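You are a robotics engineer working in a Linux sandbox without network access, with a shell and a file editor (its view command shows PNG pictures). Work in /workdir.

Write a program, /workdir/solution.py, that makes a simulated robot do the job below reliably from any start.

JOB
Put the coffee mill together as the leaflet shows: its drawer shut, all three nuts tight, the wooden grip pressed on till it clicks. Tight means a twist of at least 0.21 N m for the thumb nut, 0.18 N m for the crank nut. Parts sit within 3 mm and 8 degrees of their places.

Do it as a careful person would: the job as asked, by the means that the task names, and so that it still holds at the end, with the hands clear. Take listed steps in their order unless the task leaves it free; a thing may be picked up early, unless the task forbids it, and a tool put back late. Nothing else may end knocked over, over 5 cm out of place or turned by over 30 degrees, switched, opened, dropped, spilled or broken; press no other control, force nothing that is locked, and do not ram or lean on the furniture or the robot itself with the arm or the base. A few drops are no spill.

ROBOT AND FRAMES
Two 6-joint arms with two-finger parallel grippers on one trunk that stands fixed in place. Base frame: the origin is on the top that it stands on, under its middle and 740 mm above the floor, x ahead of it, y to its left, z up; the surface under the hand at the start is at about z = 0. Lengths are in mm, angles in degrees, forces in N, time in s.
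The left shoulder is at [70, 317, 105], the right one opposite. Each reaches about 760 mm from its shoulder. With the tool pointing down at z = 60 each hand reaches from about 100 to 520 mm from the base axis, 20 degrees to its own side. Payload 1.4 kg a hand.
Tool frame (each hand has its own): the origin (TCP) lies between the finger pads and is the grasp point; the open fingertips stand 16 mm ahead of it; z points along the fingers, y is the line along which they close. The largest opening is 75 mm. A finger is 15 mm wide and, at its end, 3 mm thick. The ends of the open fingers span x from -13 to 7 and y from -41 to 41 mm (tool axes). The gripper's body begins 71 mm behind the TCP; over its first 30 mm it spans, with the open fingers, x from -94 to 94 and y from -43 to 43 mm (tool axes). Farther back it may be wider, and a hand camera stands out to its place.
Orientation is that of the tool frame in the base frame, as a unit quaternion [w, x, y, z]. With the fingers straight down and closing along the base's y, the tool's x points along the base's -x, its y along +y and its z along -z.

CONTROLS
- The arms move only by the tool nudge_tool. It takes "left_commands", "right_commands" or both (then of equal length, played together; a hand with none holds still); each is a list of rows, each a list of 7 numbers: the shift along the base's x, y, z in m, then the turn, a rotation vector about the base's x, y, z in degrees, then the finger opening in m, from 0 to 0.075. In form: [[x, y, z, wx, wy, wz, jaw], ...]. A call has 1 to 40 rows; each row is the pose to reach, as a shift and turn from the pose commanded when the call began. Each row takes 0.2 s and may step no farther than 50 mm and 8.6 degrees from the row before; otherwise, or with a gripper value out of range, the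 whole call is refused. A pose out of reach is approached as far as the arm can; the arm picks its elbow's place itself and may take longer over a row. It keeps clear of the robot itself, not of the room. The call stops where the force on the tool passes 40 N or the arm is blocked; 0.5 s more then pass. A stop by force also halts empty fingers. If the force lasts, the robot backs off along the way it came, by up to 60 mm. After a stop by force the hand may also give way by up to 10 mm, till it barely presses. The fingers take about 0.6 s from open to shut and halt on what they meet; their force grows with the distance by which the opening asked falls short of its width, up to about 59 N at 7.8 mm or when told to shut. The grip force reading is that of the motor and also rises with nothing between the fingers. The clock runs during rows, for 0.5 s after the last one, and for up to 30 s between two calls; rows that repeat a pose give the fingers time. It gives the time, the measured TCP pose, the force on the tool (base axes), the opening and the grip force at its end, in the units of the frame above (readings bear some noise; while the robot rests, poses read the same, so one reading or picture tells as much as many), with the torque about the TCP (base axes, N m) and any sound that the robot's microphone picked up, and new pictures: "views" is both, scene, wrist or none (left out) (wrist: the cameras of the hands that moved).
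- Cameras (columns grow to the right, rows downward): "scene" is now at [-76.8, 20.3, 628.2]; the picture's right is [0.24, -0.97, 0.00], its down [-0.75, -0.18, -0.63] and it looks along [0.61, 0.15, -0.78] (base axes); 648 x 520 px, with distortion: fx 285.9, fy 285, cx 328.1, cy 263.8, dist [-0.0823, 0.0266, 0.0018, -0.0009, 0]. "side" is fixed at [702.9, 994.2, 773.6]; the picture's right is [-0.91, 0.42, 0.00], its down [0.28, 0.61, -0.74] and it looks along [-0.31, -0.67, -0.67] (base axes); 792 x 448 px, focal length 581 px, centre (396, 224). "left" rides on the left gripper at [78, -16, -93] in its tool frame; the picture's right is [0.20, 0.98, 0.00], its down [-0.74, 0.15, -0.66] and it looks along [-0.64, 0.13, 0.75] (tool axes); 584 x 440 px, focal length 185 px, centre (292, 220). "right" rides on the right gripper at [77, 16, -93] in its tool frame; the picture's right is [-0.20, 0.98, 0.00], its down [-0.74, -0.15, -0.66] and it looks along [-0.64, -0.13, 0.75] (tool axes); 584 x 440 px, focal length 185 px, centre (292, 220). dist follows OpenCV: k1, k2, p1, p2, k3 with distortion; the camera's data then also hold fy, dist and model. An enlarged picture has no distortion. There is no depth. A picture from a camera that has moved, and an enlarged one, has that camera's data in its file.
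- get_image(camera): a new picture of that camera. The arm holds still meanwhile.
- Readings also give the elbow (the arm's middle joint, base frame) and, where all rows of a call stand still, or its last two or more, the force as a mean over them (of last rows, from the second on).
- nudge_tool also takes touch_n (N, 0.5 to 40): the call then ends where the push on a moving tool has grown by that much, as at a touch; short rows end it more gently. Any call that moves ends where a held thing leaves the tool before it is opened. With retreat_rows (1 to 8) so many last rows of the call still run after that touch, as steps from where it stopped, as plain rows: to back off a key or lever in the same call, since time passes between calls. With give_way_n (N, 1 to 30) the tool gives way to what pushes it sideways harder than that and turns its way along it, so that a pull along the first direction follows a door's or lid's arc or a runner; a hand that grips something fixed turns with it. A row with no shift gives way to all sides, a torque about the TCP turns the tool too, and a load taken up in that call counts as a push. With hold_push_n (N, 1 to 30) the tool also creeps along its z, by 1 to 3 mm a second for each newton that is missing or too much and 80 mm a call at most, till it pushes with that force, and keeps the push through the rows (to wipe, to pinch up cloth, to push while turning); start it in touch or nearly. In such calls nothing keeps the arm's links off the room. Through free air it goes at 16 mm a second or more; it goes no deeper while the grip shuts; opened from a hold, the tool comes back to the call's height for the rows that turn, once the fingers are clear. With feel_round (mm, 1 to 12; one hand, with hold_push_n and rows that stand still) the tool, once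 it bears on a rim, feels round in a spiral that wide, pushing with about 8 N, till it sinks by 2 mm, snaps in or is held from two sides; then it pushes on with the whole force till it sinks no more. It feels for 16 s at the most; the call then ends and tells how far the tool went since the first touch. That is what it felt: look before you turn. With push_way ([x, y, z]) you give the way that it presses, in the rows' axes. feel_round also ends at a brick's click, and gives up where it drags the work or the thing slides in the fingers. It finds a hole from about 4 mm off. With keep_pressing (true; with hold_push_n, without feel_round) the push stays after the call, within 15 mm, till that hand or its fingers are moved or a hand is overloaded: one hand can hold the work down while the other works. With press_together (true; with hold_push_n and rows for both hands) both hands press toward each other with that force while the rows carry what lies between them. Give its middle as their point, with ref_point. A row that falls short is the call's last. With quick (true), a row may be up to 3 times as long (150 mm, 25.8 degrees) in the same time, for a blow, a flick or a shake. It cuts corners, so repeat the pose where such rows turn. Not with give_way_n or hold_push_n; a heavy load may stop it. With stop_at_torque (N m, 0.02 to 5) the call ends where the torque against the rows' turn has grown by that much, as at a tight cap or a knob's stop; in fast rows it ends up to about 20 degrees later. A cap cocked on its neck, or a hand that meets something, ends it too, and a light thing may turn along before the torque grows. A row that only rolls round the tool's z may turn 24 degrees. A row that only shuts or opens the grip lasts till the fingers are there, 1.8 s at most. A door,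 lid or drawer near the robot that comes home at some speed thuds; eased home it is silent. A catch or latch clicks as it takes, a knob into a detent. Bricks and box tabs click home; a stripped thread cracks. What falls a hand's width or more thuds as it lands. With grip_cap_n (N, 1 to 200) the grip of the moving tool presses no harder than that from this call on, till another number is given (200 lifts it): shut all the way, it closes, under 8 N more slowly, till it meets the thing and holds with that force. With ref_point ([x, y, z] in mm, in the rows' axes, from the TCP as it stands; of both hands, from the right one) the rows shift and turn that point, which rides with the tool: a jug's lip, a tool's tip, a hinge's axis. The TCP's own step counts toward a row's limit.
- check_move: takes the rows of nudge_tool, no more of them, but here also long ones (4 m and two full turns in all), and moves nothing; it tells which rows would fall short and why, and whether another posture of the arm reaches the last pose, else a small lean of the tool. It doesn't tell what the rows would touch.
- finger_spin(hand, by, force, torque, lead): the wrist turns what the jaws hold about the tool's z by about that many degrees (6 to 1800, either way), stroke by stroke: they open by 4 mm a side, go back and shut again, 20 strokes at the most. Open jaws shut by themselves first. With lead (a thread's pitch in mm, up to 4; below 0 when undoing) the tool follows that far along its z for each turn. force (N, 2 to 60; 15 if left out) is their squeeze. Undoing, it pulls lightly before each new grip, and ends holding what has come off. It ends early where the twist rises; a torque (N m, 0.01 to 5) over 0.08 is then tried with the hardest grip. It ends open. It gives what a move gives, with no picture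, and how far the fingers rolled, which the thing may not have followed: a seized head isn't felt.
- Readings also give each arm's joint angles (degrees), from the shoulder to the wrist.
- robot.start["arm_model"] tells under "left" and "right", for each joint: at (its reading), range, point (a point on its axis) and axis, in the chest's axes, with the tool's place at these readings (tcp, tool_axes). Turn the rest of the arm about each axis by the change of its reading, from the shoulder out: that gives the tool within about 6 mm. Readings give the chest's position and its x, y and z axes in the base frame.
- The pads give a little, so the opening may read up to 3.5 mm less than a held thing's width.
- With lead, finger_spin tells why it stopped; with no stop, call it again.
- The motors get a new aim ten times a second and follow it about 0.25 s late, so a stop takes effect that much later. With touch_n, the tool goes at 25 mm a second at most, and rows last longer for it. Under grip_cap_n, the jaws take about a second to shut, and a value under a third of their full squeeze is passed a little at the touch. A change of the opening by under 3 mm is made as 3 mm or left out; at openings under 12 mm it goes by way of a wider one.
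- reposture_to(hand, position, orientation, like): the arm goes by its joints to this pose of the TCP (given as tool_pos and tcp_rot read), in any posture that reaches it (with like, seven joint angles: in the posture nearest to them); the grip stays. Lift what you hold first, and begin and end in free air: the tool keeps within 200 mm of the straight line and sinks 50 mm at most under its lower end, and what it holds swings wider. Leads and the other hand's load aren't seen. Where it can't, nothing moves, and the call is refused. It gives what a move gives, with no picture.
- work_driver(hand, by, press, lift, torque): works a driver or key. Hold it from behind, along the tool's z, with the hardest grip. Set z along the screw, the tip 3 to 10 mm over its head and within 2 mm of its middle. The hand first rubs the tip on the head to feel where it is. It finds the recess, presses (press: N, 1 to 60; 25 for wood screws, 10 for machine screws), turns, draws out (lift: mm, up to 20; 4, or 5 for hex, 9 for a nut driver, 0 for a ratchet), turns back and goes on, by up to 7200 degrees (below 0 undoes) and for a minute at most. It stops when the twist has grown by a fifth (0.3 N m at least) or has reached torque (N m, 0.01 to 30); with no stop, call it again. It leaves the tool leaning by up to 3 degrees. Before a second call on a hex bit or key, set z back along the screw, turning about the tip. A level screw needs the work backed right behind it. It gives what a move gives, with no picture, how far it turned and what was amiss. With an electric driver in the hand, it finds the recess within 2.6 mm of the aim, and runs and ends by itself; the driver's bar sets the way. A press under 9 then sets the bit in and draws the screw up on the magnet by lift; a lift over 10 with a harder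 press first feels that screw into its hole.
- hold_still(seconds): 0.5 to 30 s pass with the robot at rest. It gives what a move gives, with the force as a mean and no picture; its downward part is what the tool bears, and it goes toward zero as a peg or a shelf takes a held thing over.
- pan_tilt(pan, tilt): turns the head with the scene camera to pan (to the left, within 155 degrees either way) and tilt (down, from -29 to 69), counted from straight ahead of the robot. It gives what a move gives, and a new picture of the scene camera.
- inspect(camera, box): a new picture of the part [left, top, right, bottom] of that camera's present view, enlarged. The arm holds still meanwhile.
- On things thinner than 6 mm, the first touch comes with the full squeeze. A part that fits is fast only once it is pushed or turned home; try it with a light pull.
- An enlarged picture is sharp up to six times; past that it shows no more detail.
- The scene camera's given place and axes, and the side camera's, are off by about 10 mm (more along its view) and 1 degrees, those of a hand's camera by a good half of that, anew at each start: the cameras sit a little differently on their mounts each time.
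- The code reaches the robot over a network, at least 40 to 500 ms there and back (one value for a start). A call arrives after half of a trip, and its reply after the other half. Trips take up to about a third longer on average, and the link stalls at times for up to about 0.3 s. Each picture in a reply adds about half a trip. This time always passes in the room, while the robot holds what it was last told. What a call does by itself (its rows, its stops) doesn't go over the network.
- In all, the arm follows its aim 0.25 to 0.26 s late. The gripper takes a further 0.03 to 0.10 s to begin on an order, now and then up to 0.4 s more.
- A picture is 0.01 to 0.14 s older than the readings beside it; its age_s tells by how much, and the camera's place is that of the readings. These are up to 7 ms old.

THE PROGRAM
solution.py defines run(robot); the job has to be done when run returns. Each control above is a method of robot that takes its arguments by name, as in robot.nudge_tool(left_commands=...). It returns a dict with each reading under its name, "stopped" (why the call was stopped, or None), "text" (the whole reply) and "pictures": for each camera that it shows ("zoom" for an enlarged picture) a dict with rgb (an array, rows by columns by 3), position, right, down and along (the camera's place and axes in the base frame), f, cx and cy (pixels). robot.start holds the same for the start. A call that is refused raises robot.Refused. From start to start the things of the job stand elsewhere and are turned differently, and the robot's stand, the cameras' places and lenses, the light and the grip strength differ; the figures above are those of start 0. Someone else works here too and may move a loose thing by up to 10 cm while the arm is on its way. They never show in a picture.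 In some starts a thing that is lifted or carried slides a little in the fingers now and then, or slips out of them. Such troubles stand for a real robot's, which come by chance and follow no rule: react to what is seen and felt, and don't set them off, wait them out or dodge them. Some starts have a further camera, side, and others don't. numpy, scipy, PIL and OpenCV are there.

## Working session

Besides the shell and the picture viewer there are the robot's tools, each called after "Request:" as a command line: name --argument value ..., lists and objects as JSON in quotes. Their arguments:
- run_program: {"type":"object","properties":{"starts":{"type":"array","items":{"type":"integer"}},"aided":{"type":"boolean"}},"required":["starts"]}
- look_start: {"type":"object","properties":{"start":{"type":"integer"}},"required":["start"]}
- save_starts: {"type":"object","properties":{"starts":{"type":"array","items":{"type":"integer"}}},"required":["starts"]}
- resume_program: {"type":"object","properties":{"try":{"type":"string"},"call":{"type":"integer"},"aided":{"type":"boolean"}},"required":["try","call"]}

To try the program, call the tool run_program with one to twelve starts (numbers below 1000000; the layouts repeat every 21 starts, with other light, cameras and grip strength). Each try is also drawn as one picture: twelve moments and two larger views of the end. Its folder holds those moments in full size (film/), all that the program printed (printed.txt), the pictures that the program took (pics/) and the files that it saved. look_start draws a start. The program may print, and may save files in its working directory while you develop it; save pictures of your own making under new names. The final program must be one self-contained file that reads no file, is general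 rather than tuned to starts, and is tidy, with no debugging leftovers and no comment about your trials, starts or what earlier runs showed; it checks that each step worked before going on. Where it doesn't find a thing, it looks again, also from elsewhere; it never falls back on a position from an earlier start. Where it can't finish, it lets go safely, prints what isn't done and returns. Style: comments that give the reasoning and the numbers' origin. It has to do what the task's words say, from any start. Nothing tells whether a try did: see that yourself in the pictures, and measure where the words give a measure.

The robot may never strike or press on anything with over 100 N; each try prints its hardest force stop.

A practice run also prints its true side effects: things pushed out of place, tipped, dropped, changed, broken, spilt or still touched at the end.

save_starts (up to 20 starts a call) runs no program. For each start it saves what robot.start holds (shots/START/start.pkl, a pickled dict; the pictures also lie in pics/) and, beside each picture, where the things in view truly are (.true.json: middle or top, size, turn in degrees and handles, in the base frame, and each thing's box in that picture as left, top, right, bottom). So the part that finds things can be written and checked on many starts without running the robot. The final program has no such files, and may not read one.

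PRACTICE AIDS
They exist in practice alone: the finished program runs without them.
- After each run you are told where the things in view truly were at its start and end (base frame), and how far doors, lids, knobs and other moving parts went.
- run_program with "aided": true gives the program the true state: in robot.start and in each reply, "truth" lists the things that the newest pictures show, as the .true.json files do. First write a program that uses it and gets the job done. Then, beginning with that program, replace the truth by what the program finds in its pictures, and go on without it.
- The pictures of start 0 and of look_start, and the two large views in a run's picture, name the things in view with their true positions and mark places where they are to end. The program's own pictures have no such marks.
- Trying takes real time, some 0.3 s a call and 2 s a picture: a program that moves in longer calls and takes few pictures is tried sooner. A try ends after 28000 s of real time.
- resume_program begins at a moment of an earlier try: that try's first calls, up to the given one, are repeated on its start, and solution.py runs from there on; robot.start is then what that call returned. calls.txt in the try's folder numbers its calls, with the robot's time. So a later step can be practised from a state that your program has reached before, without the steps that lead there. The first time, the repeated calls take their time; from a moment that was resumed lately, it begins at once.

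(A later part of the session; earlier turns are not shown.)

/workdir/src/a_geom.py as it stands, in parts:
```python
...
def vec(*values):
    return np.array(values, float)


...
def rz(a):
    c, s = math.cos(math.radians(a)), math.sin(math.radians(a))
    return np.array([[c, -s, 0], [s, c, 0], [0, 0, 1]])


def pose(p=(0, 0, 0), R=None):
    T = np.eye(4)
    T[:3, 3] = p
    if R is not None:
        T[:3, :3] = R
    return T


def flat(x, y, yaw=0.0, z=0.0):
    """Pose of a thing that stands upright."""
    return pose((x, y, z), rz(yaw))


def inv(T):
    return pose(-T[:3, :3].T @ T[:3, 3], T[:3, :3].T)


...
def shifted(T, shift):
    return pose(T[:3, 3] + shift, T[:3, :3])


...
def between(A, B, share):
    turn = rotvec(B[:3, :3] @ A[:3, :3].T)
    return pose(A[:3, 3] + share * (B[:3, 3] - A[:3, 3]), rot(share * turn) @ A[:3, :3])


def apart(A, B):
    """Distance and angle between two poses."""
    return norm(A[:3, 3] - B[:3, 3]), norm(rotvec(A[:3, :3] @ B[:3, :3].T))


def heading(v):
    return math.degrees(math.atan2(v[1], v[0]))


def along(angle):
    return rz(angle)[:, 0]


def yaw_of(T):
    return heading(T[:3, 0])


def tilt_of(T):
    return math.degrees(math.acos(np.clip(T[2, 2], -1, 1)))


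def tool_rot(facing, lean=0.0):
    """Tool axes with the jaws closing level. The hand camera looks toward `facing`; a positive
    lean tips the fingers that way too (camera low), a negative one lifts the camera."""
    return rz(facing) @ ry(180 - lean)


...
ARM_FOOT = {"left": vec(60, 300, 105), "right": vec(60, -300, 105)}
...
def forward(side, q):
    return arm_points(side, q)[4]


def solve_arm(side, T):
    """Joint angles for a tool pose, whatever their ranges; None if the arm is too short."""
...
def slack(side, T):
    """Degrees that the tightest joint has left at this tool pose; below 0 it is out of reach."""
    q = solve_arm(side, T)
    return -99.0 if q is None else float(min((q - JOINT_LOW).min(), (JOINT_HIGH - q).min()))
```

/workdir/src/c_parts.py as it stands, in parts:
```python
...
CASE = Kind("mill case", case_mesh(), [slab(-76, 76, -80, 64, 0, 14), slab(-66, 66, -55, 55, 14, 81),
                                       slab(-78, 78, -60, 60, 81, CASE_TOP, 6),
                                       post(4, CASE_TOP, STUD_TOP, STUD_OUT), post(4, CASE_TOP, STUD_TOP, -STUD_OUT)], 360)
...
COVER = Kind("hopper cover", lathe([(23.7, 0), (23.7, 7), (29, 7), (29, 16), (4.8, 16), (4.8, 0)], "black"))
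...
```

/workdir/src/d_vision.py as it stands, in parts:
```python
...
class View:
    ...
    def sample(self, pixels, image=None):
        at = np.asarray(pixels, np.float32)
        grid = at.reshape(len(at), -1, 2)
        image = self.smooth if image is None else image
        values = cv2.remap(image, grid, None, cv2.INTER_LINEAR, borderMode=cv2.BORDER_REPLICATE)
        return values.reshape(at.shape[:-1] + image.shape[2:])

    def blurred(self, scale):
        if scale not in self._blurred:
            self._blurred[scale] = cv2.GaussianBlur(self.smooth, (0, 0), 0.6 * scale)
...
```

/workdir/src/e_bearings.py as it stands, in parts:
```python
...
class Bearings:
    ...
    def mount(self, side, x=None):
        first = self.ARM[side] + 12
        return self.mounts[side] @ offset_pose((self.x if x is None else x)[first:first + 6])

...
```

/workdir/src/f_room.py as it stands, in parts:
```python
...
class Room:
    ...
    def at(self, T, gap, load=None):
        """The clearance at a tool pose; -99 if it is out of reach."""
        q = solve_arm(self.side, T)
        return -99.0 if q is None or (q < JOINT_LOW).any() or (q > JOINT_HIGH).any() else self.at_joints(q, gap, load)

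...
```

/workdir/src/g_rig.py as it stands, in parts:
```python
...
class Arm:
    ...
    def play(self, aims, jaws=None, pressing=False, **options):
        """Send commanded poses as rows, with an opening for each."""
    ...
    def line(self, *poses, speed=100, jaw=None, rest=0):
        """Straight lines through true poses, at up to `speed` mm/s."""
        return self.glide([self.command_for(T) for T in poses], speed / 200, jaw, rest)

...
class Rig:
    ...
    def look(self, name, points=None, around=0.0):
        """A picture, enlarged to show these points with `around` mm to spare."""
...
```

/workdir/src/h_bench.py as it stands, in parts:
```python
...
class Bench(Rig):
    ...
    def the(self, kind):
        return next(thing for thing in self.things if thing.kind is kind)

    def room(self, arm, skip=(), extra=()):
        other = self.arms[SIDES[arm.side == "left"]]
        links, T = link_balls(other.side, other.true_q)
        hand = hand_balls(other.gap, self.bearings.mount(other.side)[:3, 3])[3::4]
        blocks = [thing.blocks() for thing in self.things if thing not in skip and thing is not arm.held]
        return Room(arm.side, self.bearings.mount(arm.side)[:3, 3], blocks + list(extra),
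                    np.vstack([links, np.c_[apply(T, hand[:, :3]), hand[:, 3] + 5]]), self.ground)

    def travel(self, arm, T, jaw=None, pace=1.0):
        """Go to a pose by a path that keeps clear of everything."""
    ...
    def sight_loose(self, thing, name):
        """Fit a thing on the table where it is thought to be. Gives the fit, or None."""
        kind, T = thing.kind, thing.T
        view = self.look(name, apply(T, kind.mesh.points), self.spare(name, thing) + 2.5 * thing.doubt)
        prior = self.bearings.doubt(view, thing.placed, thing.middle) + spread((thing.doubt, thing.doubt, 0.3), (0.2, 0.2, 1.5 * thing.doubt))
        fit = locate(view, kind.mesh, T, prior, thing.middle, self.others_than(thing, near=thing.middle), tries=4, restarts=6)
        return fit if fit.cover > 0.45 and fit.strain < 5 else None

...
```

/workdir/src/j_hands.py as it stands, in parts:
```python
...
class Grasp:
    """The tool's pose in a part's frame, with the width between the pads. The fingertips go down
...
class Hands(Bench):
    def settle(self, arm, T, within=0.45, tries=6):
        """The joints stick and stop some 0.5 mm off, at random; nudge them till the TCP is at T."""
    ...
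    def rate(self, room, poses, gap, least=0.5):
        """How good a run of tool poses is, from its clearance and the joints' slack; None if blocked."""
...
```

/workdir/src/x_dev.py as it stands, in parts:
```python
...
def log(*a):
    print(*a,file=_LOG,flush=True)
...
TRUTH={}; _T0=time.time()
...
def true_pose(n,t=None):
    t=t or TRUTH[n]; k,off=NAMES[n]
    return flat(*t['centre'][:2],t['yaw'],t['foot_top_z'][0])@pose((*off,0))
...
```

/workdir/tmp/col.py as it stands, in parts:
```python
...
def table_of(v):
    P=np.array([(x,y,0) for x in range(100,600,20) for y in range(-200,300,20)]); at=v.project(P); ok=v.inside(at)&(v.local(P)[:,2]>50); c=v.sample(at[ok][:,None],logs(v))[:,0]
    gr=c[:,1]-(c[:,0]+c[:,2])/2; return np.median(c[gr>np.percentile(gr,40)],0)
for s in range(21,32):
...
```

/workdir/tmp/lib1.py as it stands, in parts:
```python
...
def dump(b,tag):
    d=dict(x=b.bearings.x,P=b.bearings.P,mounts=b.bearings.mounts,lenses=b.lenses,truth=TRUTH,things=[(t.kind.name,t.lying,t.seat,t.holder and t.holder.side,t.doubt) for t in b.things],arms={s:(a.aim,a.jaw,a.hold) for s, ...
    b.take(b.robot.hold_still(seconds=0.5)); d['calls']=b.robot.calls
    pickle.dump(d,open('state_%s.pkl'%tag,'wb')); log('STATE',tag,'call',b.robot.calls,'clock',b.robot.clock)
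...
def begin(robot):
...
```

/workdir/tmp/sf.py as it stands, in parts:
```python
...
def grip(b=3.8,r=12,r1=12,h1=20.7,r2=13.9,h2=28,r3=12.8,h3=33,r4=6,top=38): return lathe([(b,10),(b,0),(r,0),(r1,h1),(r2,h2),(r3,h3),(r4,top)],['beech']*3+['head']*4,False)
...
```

```bash
cd /workdir; python3 - <<'E'
s=open('src/d_vision.py').read()
s=s.replace('''        grid = at.reshape(len(at), -1, 2)
        image = self.smooth if image is None else image
        values = cv2.remap(image, grid, None, cv2.INTER_LINEAR, borderMode=cv2.BORDER_REPLICATE)
        return values.reshape(at.shape[:-1] + image.shape[2:])''','''        image = self.smooth if image is None else image
        # remap wants a picture of places, with sides under 32768.
        count = at.size // 2
        grid = np.resize(at, (count // 256 + 1, 256, 2))
        values = cv2.remap(image, grid, None, cv2.INTER_LINEAR, borderMode=cv2.BORDER_REPLICATE)
        return values.reshape(-1, *image.shape[2:])[:count].reshape(at.shape[:-1] + image.shape[2:])''')
open('src/d_vision.py','w').write(s)
E
sed -i 's/return np.median(c\[gr>np.percentile(gr,40)\],0)/return np.median(c[gr>np.percentile(gr,40)],0) if len(c)>5 else np.zeros(3)/' tmp/col.py; ./py tmp/col.py
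```

```text
21 [125. 139. 125.] [array([124., 139., 124.], dtype=float32), array([124., 138., 123.], dtype=float32), array([1., 1., 1.]), array([148., 166., 150.], dtype=float32), array([140., 156., 142.], dtype=float32)]
22 [131. 138. 117.] [array([132., 139., 118.], dtype=float32), array([125., 132., 112.], dtype=float32), array([142., 149., 124.], dtype=float32), array([129., 136., 114.], dtype=float32), array([1., 1., 1.])]
23 [146. 147. 128.] [array([146., 148., 129.], dtype=float32), array([142., 144., 125.], dtype=float32), array([154., 161., 142.], dtype=float32), array([135., 142., 124.], dtype=float32), array([1., 1., 1.])]
24 [130. 147. 128.] [array([128., 145., 126.], dtype=float32), array([131., 147., 129.], dtype=float32), array([165., 187., 166.], dtype=float32), array([1., 1., 1.]), array([153., 174., 153.], dtype=float32)]
25 [132. 147. 127.] [array([133., 149., 129.], dtype=float32), array([124., 140., 121.], dtype=float32), array([133., 148., 127.], dtype=float32), array([135., 146., 123.], dtype=float32), array([1., 1., 1.])]
26 [145. 153. 125.] [array([142., 151., 123.], dtype=float32), array([134., 143., 116.], dtype=float32), array([122., 134., 113.], dtype=float32), array([105.,  83.,  66.], dtype=float32), array([1., 1., 1.])]
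27 [138. 153. 134.] [array([139., 153., 135.], dtype=float32), array([138., 152., 133.], dtype=float32), array([110., 128., 117.], dtype=float32), array([111., 130., 119.], dtype=float32), array([1., 1., 1.])]
28 [136. 145. 125.] [array([138., 147., 127.], dtype=float32), array([132., 141., 122.], dtype=float32), array([112., 130., 118.], dtype=float32), array([127., 148., 135.], dtype=float32), array([1., 1., 1.])]
29 [152. 167. 153.] [array([154., 169., 155.], dtype=float32), array([150., 164., 147.], dtype=float32), array([170., 192., 171.], dtype=float32), array([162., 183., 162.], dtype=float32), array([1., 1., 1.])]
30 [136. 148. 130.] [array([134., 146., 128.], dtype=float32), array([134., 146., 127.], dtype=float32), array([128., 140., 126.], dtype=float32), array([1., 1., 1.]), array([131., 143., 129.], dtype=float32)]
31 [144. 157. 135.] [array([144., 157., 135.], dtype=float32), array([144., 157., 135.], dtype=float32), array([155., 169., 144.], dtype=float32), array([1., 1., 1.]), array([140., 153., 130.], dtype=float32)]
beech drawer     8 [0.25 0.32 0.38] [-0.24 -0.19 -0.11] [-0.65 -0.37  0.02]
beech grip       9 [0.22 0.3  0.34] [-0.25 -0.21 -0.11] [-0.58 -0.11  0.05]
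beech spindle    11 [0.21 0.26 0.3 ] [-0.22 -0.19 -0.12] [-0.45  0.02  0.13]
black cover      9 [0.07 0.11 0.13] [0.08 0.11 0.13] [-1.08 -0.74 -0.6 ]
black nut        11 [0.05 0.11 0.13] [0.06 0.11 0.13] [-1.1  -0.94 -0.42]
black nut2       11 [0.05 0.11 0.14] [0.05 0.1  0.13] [-1.13 -0.94 -0.37]
blue ring        11 [-0.2  -0.17 -0.06] [0.28 0.48 0.52] [-0.76 -0.39 -0.33]
brass ring       11 [0.17 0.32 0.36] [-0.48 -0.43 -0.22] [-0.62 -0.29  0.16]
bronze washer    11 [0.14 0.26 0.35] [-0.46 -0.36 -0.18] [-0.76 -0.36 -0.01]
iron arm         9 [0.05 0.11 0.13] [0.07 0.11 0.12] [-1.15 -0.76 -0.57]
mirror burr      18 [-0.02  0.    0.06] [-0.01  0.01  0.06] [-0.83 -0.38 -0.25]
mirror nut       11 [-0.01  0.    0.03] [-0.01  0.01  0.03] [-0.6  -0.38 -0.28]
oak grip         9 [0.22 0.28 0.32] [-0.22 -0.19 -0.13] [-0.48 -0.07  0.11]
plinth case      5 [0.08 0.12 0.13] [0.09 0.11 0.12] [-1.13 -0.89 -0.71]
red hopper       11 [0.53 0.8  1.  ] [0.02 0.06 0.11] [-1.27 -1.02 -0.73]
steel arm        9 [0.01 0.05 0.12] [0.   0.03 0.11] [-0.69 -0.3   0.15]
steel burr       18 [0.08 0.1  0.13] [0.08 0.1  0.12] [-0.17  0.1   0.38]
steel nut        11 [0.08 0.11 0.14] [0.05 0.1  0.12] [-0.32 -0.14  0.37]
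table            96 [-0.01  0.    0.01] [-0.01  0.    0.01] [-0.11  0.01  0.08]
walnut case      5 [0.24 0.37 0.41] [-0.11 -0.06  0.03] [-1.06 -0.59 -0.44]
white sleeve     11 [0.08 0.11 0.14] [0.   0.02 0.08] [-0.48 -0.03  0.35]
```

```bash
cd /workdir; cat > tmp/e12.py <<'E'
def park(side): return pose(ARM_FOOT[side]*(1,1,0)+vec(0,0,270)+190*along(10),tool_rot(10,45))
def run(robot):
    b=begin(robot); a=b.arms['left']; B=b.bearings; t=b.the(COVER); dump(b,'cal')
    def where(n='hopper cover'):
        b.robot.get_image(camera='scene'); return TRUTH[n]['centre'],TRUTH[n]['yaw'],TRUTH[n]['tilt']
    corners=np.array([(x,y,15.3) for x in(-5.5,5.4) for y in(-2.9,2.9)])
    for roll,lean,start,press in ((0,46,-12,1.5),(0,46,-16,3),(65,52,7,1.5),(65,55,7,1.0),(90,55,7,1.5)):
        t.lying=true_pose('hopper cover'); c=t.T[:3,3]; h=heading(c-ARM_FOOT['left']); u=along(h)
        R=tool_rot(h,lean)@rz(roll)
        if roll and (R@B.mount('left')[:3,3])[2]<(tool_rot(h,lean)@rz(-roll)@B.mount('left')[:3,3])[2]: R=tool_rot(h,lean)@rz(-roll)
        w=corners@R.T; low=w[w[:,2]<w[:,2].min()+0.3].mean(0)
        T=pose(c+16*Z+start*u-low,R)
        log('try',roll,lean,start,press,'clear',b.room(a,skip=[t]).at(T,0),slack('left',T))
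        try: b.travel(a,shifted(T,25*Z),0)
        except Trouble as e: log(e); continue
        f=b.sight_loose(t,'left')
        if f: T=shifted(T,f.p-c)
        a.line(shifted(T,3*Z),speed=40,rest=1); b.settle(a,shifted(T,3*Z),0.6,3)
        for d in (0,1,2,3):
            if d>press: d=press
            a.line(shifted(T,-d*Z),speed=20,rest=1); log('  down',d,a.T[:3,3]-T[:3,3],a.force)
            if d==press: break
        b.look('left',c,45); log('  before',where())
        for s in (6,12,20,30):
            a.line(shifted(T,-press*Z-s*u),speed=30,rest=1); log('  drag',s,(a.T[:3,3]-T[:3,3])@rz(h),a.force,where())
        a.line(shifted(T,25*Z-30*u)); log('  after',where())
    t.lying=true_pose('hopper cover'); b.travel(a,park('left'),75); dump(b,'raked')
    # slide the case
    case=b.the(CASE); room=b.room(a,skip=[case]); C=B.case(); best=None
    for sy in (-1,1):
        for f in (0,180):
            for lean in (0,10,20,30,45):
                g=Grasp(41.2,82.5,6,lean,f,(0,sy*39.2)); s=b.rate(room,[C@g.tool,shifted(C@g.tool,30*Z)],56)
                if s and (best is None or s>best[0]): best=(s,g,sy,f,lean)
    log(best); g=best[1]; T=C@g.tool
    b.travel(a,shifted(T,35*Z),56); a.line(T,speed=40,rest=1); b.settle(a,T,1,2); a.grip(0); log('gap',a.gap)
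    goal=flat(*(C[:2,3]+(20,75)),yaw_of(C)-35); hold=inv(C)@a.T
    for k in range(40):
        now=a.T@inv(hold); now=flat(*now[:2,3],yaw_of(now)); d,ang=apart(now,goal)
        if d<4 and ang<3: break
        want=between(now,goal,min(1,1/max(d/12,ang/5)))@hold
        qa=solve_arm('left',a.aim)+(solve_arm('left',want)-a.true_q)*0.9
        try: r=a.play([between(a.aim,forward('left',qa),s) for s in (0.34,0.67,1)],pressing=True)
        except Trouble as e: log(e); break
        log(k,'d %.0f a %.0f'%(d,ang),'tilt %.1f z %.1f'%(tilt_of(a.T@inv(hold)),(a.T-C@hold)[2,3]),'lag',solve_arm('left',a.aim)-a.q,'F',a.force,a.gap,where('mill case') if k%3==0 else '')
    a.line(a.T,speed=100,rest=1); a.grip(56); a.line(shifted(a.aimed,40*Z)); log(where('mill case'),goal[:2,3],yaw_of(goal))
E
./mk tmp/lib1.py tmp/e12.py
```

```text
(no output)
```

Request:
run_program --starts '[38]' --aided true

```text
start 38: the program ran to its end; ended at 150 s after 143 calls; force stops 0; side effects: none; picture: runs/028_start38/film.png
truly, at the start (base frame, mm): mill case middle [383.0, 112.0, 55.0], turned -135.0 degrees; grounds drawer middle [315.0, 375.0, 22.0], turned -156.0 degrees; outer burr middle [663.0, 298.0, 11.0], turned 171.0 degrees; steel spindle middle [303.0, -44.0, 81.0], turned -147.0 degrees; thrust washer middle [222.0, 139.0, 4.0], turned -20.0 degrees; cone burr middle [329.0, -118.0, 11.0], turned 124.0 degrees; spindle sleeve middle [133.0, -2.0, 14.0], turned -58.0 degrees; red hopper middle [493.0, 212.0, 29.0], turned -34.0 degrees; hopper cover middle [529.0, 486.0, 8.0], turned -70.0 degrees; notched grind ring middle [345.0, 244.0, 6.0], turned 58.0 degrees; lock ring middle [410.0, -266.0, 4.0], turned 63.0 degrees; crank arm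 middle [590.0, 292.0, 14.0], turned 137.0 degrees; thumb nut middle [203.0, -48.0, 8.0], turned 152.0 degrees; thumb nut middle [214.0, 236.0, 8.0], turned -146.0 degrees; crank nut middle [495.0, -58.0, 10.0], turned -68.0 degrees; wooden crank grip middle [395.0, -55.0, 13.0], turned -148.0 degrees
truly, at the end (base frame, mm): mill case middle [405.0, 185.0, 55.0], turned -171.0 degrees; grounds drawer middle [315.0, 375.0, 22.0], turned -156.0 degrees; outer burr middle [663.0, 298.0, 11.0], turned 171.0 degrees; steel spindle middle [303.0, -44.0, 81.0], turned -147.0 degrees; thrust washer middle [222.0, 139.0, 4.0], turned -20.0 degrees; cone burr middle [329.0, -118.0, 11.0], turned 124.0 degrees; spindle sleeve middle [133.0, -2.0, 14.0], turned -58.0 degrees; red hopper middle [508.0, 222.0, 29.0], turned -63.0 degrees; hopper cover middle [508.0, 477.0, 8.0], turned -68.0 degrees; notched grind ring middle [345.0, 267.0, 6.0], turned 54.0 degrees; lock ring middle [410.0, -266.0, 4.0], turned 63.0 degrees; crank arm middle [590.0, 292.0, 14.0], turned 137.0 degrees; thumb nut middle [203.0, -48.0, 8.0], turned 152.0 degrees; thumb nut middle [214.0, 236.0, 8.0], turned -146.0 degrees; crank nut middle [495.0, -58.0, 10.0], turned -68.0 degrees; wooden crank grip middle [395.0, -55.0, 13.0], turned -148.0 degrees
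```

```bash
cd /workdir && cat runs/028_start38/log.txt | cut -c1-220 | head -120; wc -l src/*.py
```

```text
    sight_fingers v0 #3 ['left'] 0.82 n620 s0.7 [-0.04 -0.13 -0.05  0.22 -0.04  0.29]
    sight_fingers v1 #5 ['left'] 0.94 n511 s1.1 [-0.1  -0.02 -0.19  0.19 -0.3   0.25]
    sight_fingers v2 #7 ['right'] 0.96 n495 s1.6 [-4.15  4.51  2.4   0.08  0.52 -0.11]
    sight_fingers v3 #9 ['right'] 0.97 n509 s0.7 [-0.17  0.07 -0.2  -0.1  -0.14 -0.15]
    sight_case v4 #14 ['scene'] 0.80 n465 s1.6 [-1.48  1.59  3.07  0.42 -0.57 -0.73]
    sight_case v5 #16 ['left'] 0.80 n444 s0.3 [-0.   -0.34 -0.2  -0.07 -0.07 -0.06]
    sight_case v6 #18 ['left'] 0.76 n419 s2.0 [ 1.04 -1.39  0.55 -0.19 -0.4   0.18]
    sight_case v7 #20 ['left'] 0.74 n434 s3.6 [ 1.09  2.96 -1.59  0.48 -0.25  0.1 ]
17 [ 0.33  0.99 -0.35  1.51 -0.43  1.43  0.   -0.01 -0.    0.45  0.1   0.    2.31  5.29 -5.12 -0.06 -0.64  0.24]
STATE cal call 21 clock 25.1
try 0 46 -12 1.5 clear 16.183722220915666 61.37797139756306
    sight_loose v8 #23 ['hopper cover', 'left'] 0.68 n505 s4.8 [-6.67  9.53 -1.94  0.79 -0.22 -1.85]
  down 0 [-0.14 -0.22  1.4 ] [-0.5 -0.1  1.5]
  down 1 [2.27 0.4  0.61] [-2.5 -1.6  1.2]
  down 1.5 [2.27 0.4  0.61] [-3.4 -0.8  1.6]
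  before ([530.0, 486.0, 8.0], -70.0, 0)
  drag 6 [-0.75 -0.88  0.57] [3.4 1.7 1.7] ([530.0, 486.0, 8.0], -70.0, 0)
  drag 12 [-6.69 -0.17  1.04] [2.8 1.4 1.6] ([530.0, 486.0, 8.0], -70.0, 0)
  drag 20 [-16.34   0.14   1.09] [3.2 2.1 0.9] ([530.0, 486.0, 8.0], -70.0, 0)
  drag 30 [-28.91  -0.25  -2.55] [-1.1 -1.1 -1.8] ([530.0, 486.0, 8.0], -70.0, 0)
  after ([530.0, 486.0, 8.0], -70.0, 0)
try 0 46 -16 3 clear 16.183722220915723 60.5236337044723
    sight_loose v10 #44 ['hopper cover', 'left'] 0.67 n504 s4.8 [-6.63  7.29 -2.25  0.78 -0.2  -5.11]
  down 0 [-0.13  0.98  1.44] [-0.1 -0.4  1. ]
  down 1 [-0.23  1.08  1.03] [0.1 0.3 2.2]
  down 2 [0.89 1.99 1.05] [ 0.4 -0.5  2.5]
  down 3 [2.51 2.02 0.79] [-1.7  0.   2.3]
  before ([530.0, 486.0, 8.0], -70.0, 0)
  drag 6 [-1.9   1.07  0.92] [3.5 1.  1. ] ([530.0, 486.0, 8.0], -70.0, 0)
  drag 12 [-7.88  0.83  1.19] [1.4 0.5 2.3] ([530.0, 486.0, 8.0], -70.0, 0)
  drag 20 [-16.95   0.79  -1.05] [ 5.2  1.7 -1. ] ([530.0, 486.0, 8.0], -70.0, 0)
  drag 30 [-30.65   1.04  -3.08] [2.8 0.9 0.3] ([530.0, 486.0, 8.0], -70.0, 0)
  after ([530.0, 486.0, 8.0], -70.0, 0)
try 65 52 7 1.5 clear 16.638903949336676 52.99543252155104
    sight_loose v12 #65 ['hopper cover', 'left'] 0.72 n480 s5.0 [-9.04 10.06 -3.51  0.84  0.05 -4.6 ]
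  down 0 [0.6  0.58 0.52] [-1.6 -0.6  1.7]
  down 1 [0.7  0.58 0.52] [-3.1 -1.8  2.1]
  down 1.5 [1.52 0.9  0.28] [-1.2 -1.7  2. ]
  before ([530.0, 486.0, 8.0], -70.0, 0)
  drag 6 [-2.69  0.61  0.7 ] [2.7 1.  0.3] ([529.0, 486.0, 8.0], -70.0, 0)
  drag 12 [-11.55   0.36  -0.72] [ 2.9  1.7 -0.9] ([529.0, 485.0, 8.0], -69.0, 0)
  drag 20 [-18.11   0.68   0.22] [ 1.1 -0.5 -0.3] ([526.0, 484.0, 8.0], -69.0, 0)
  drag 30 [-27.54   0.06   0.71] [ 3.5 -0.1 -0.3] ([522.0, 483.0, 8.0], -69.0, 0)
  after ([522.0, 483.0, 8.0], -69.0, 0)
try 65 55 7 1.0 clear 16.632096230902217 48.4675648681003
    sight_loose v14 #84 ['hopper cover', 'left'] 0.70 n482 s4.9 [-8.43  8.11 -3.53  0.87  0.08  1.44]
  down 0 [-0.15  0.16  0.74] [-0.3 -0.9  3.3]
  down 1 [0.06 0.37 0.62] [ 1.1 -0.2  1.6]
  before ([522.0, 483.0, 8.0], -69.0, 0)
  drag 6 [-3.3   0.53  0.49] [ 3.4  0.4 -0.4] ([522.0, 483.0, 8.0], -69.0, 0)
  drag 12 [-10.79  -0.35  -1.26] [ 2.2  1.3 -1. ] ([521.0, 483.0, 8.0], -69.0, 0)
  drag 20 [-17.97   0.31  -0.31] [2.6 0.9 0.1] ([517.0, 481.0, 8.0], -69.0, 0)
  drag 30 [-27.15   0.03   1.1 ] [ 2.9  1.9 -0.2] ([512.0, 479.0, 8.0], -70.0, 0)
  after ([512.0, 479.0, 8.0], -70.0, 0)
try 90 55 7 1.5 clear 16.37402187105079 28.166359201447847
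    sight_loose v16 #102 ['hopper cover', 'left'] 0.74 n432 s4.9 [-8.24  7.85 -3.71  0.75  0.25 -0.33]
  down 0 [-0.56  0.55  0.44] [0.5 0.4 1.9]
  down 1 [0.37 1.17 0.38] [-0.3 -1.4  1.4]
  down 1.5 [0.37 1.17 0.38] [ 0.1 -2.   2.2]
  before ([513.0, 479.0, 8.0], -70.0, 0)
  drag 6 [-3.32  0.75  0.49] [ 4.2  1.3 -0.5] ([512.0, 479.0, 8.0], -70.0, 0)
  drag 12 [-9.15  1.18  0.57] [ 3.   1.2 -1.2] ([511.0, 478.0, 8.0], -69.0, 0)
  drag 20 [-18.06   0.88   0.8 ] [ 3.1  2.3 -3.4] ([510.0, 478.0, 8.0], -69.0, 0)
  drag 30 [-27.16   0.87   0.6 ] [2.3 1.1 0.1] ([508.0, 477.0, 8.0], -68.0, 0)
  after ([508.0, 477.0, 8.0], -68.0, 0)
STATE raked call 121 clock 123.5
(np.float64(13.455080536950131), <<run_path>.Grasp object at 0x7f4716ffe350>, -1, 180, 30)
gap 41.1
0 d 78 a 35 tilt 2.9 z -0.3 lag [ 0.15  0.23  0.01 -0.46 -2.02  2.74] F [ 1.6 -8.7  4.1] 41.3 ([384.0, 113.0, 55.0], -136.0, 0)
1 d 78 a 33 tilt 1.3 z -0.7 lag [ 0.37 -0.07  0.34 -0.54 -2.67  3.95] F [-7.2  0.9  1.4] 41.3 
2 d 73 a 29 tilt 0.2 z -0.1 lag [ 0.33  0.05  0.17 -0.04 -2.83  3.15] F [-2.3 -7.1  4.4] 41.2 
3 d 63 a 24 tilt 0.2 z -0.0 lag [ 0.53  0.02  0.18  0.35 -3.01  2.73] F [-2.9 -6.4  4.2] 41.2 ([393.0, 132.0, 55.0], -151.0, 0)
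4 d 54 a 19 tilt 0.8 z -0.3 lag [ 0.35  0.29 -0.15  0.86 -3.88  2.47] F [-1.7 -7.8  3.8] 41.2 
5 d 47 a 15 tilt 0.7 z -0.2 lag [ 0.43  0.22 -0.05  0.89 -4.49  2.65] F [-3.  -7.9  2.1] 41.2 
6 d 39 a 11 tilt 0.7 z -0.5 lag [ 0.34 -0.12  0.31  0.77 -5.19  2.54] F [-2.  -8.3  2.5] 41.2 ([400.0, 155.0, 55.0], -162.0, 0)
7 d 31 a 8 tilt 0.4 z -0.4 lag [ 0.66 -0.08  0.18  0.95 -5.27  3.12] F [  2.7 -11.8   3.9] 41.2 
8 d 24 a 5 tilt 0.4 z -0.3 lag [ 0.57  0.06  0.02  1.03 -5.81  2.88] F [-1.6 -9.   1.9] 41.2 
9 d 14 a 3 tilt 0.3 z -0.5 lag [ 0.66  0.08 -0.04  0.86 -6.    2.95] F [-5.9 -6.6  0.3] 41.2 ([404.0, 180.0, 55.0], -170.0, 0)
10 d 5 a 1 tilt 0.4 z 0.0 lag [ 0.29  0.27 -0.11  0.6  -6.6   2.17] F [-3.4 -6.9  0.2] 41.2 
([405.0, 185.0, 55.0], -171.0, 0) [408.38 181.47] -170.08925715713912
  181 src/a_geom.py
   94 src/b_mesh.py
  122 src/c_parts.py
  297 src/d_vision.py
  133 src/e_bearings.py
  173 src/f_room.py
  150 src/g_rig.py
  114 src/h_bench.py
  100 src/j_hands.py
   59 src/x_basic.py
   71 src/x_dev.py
 1494 total
```

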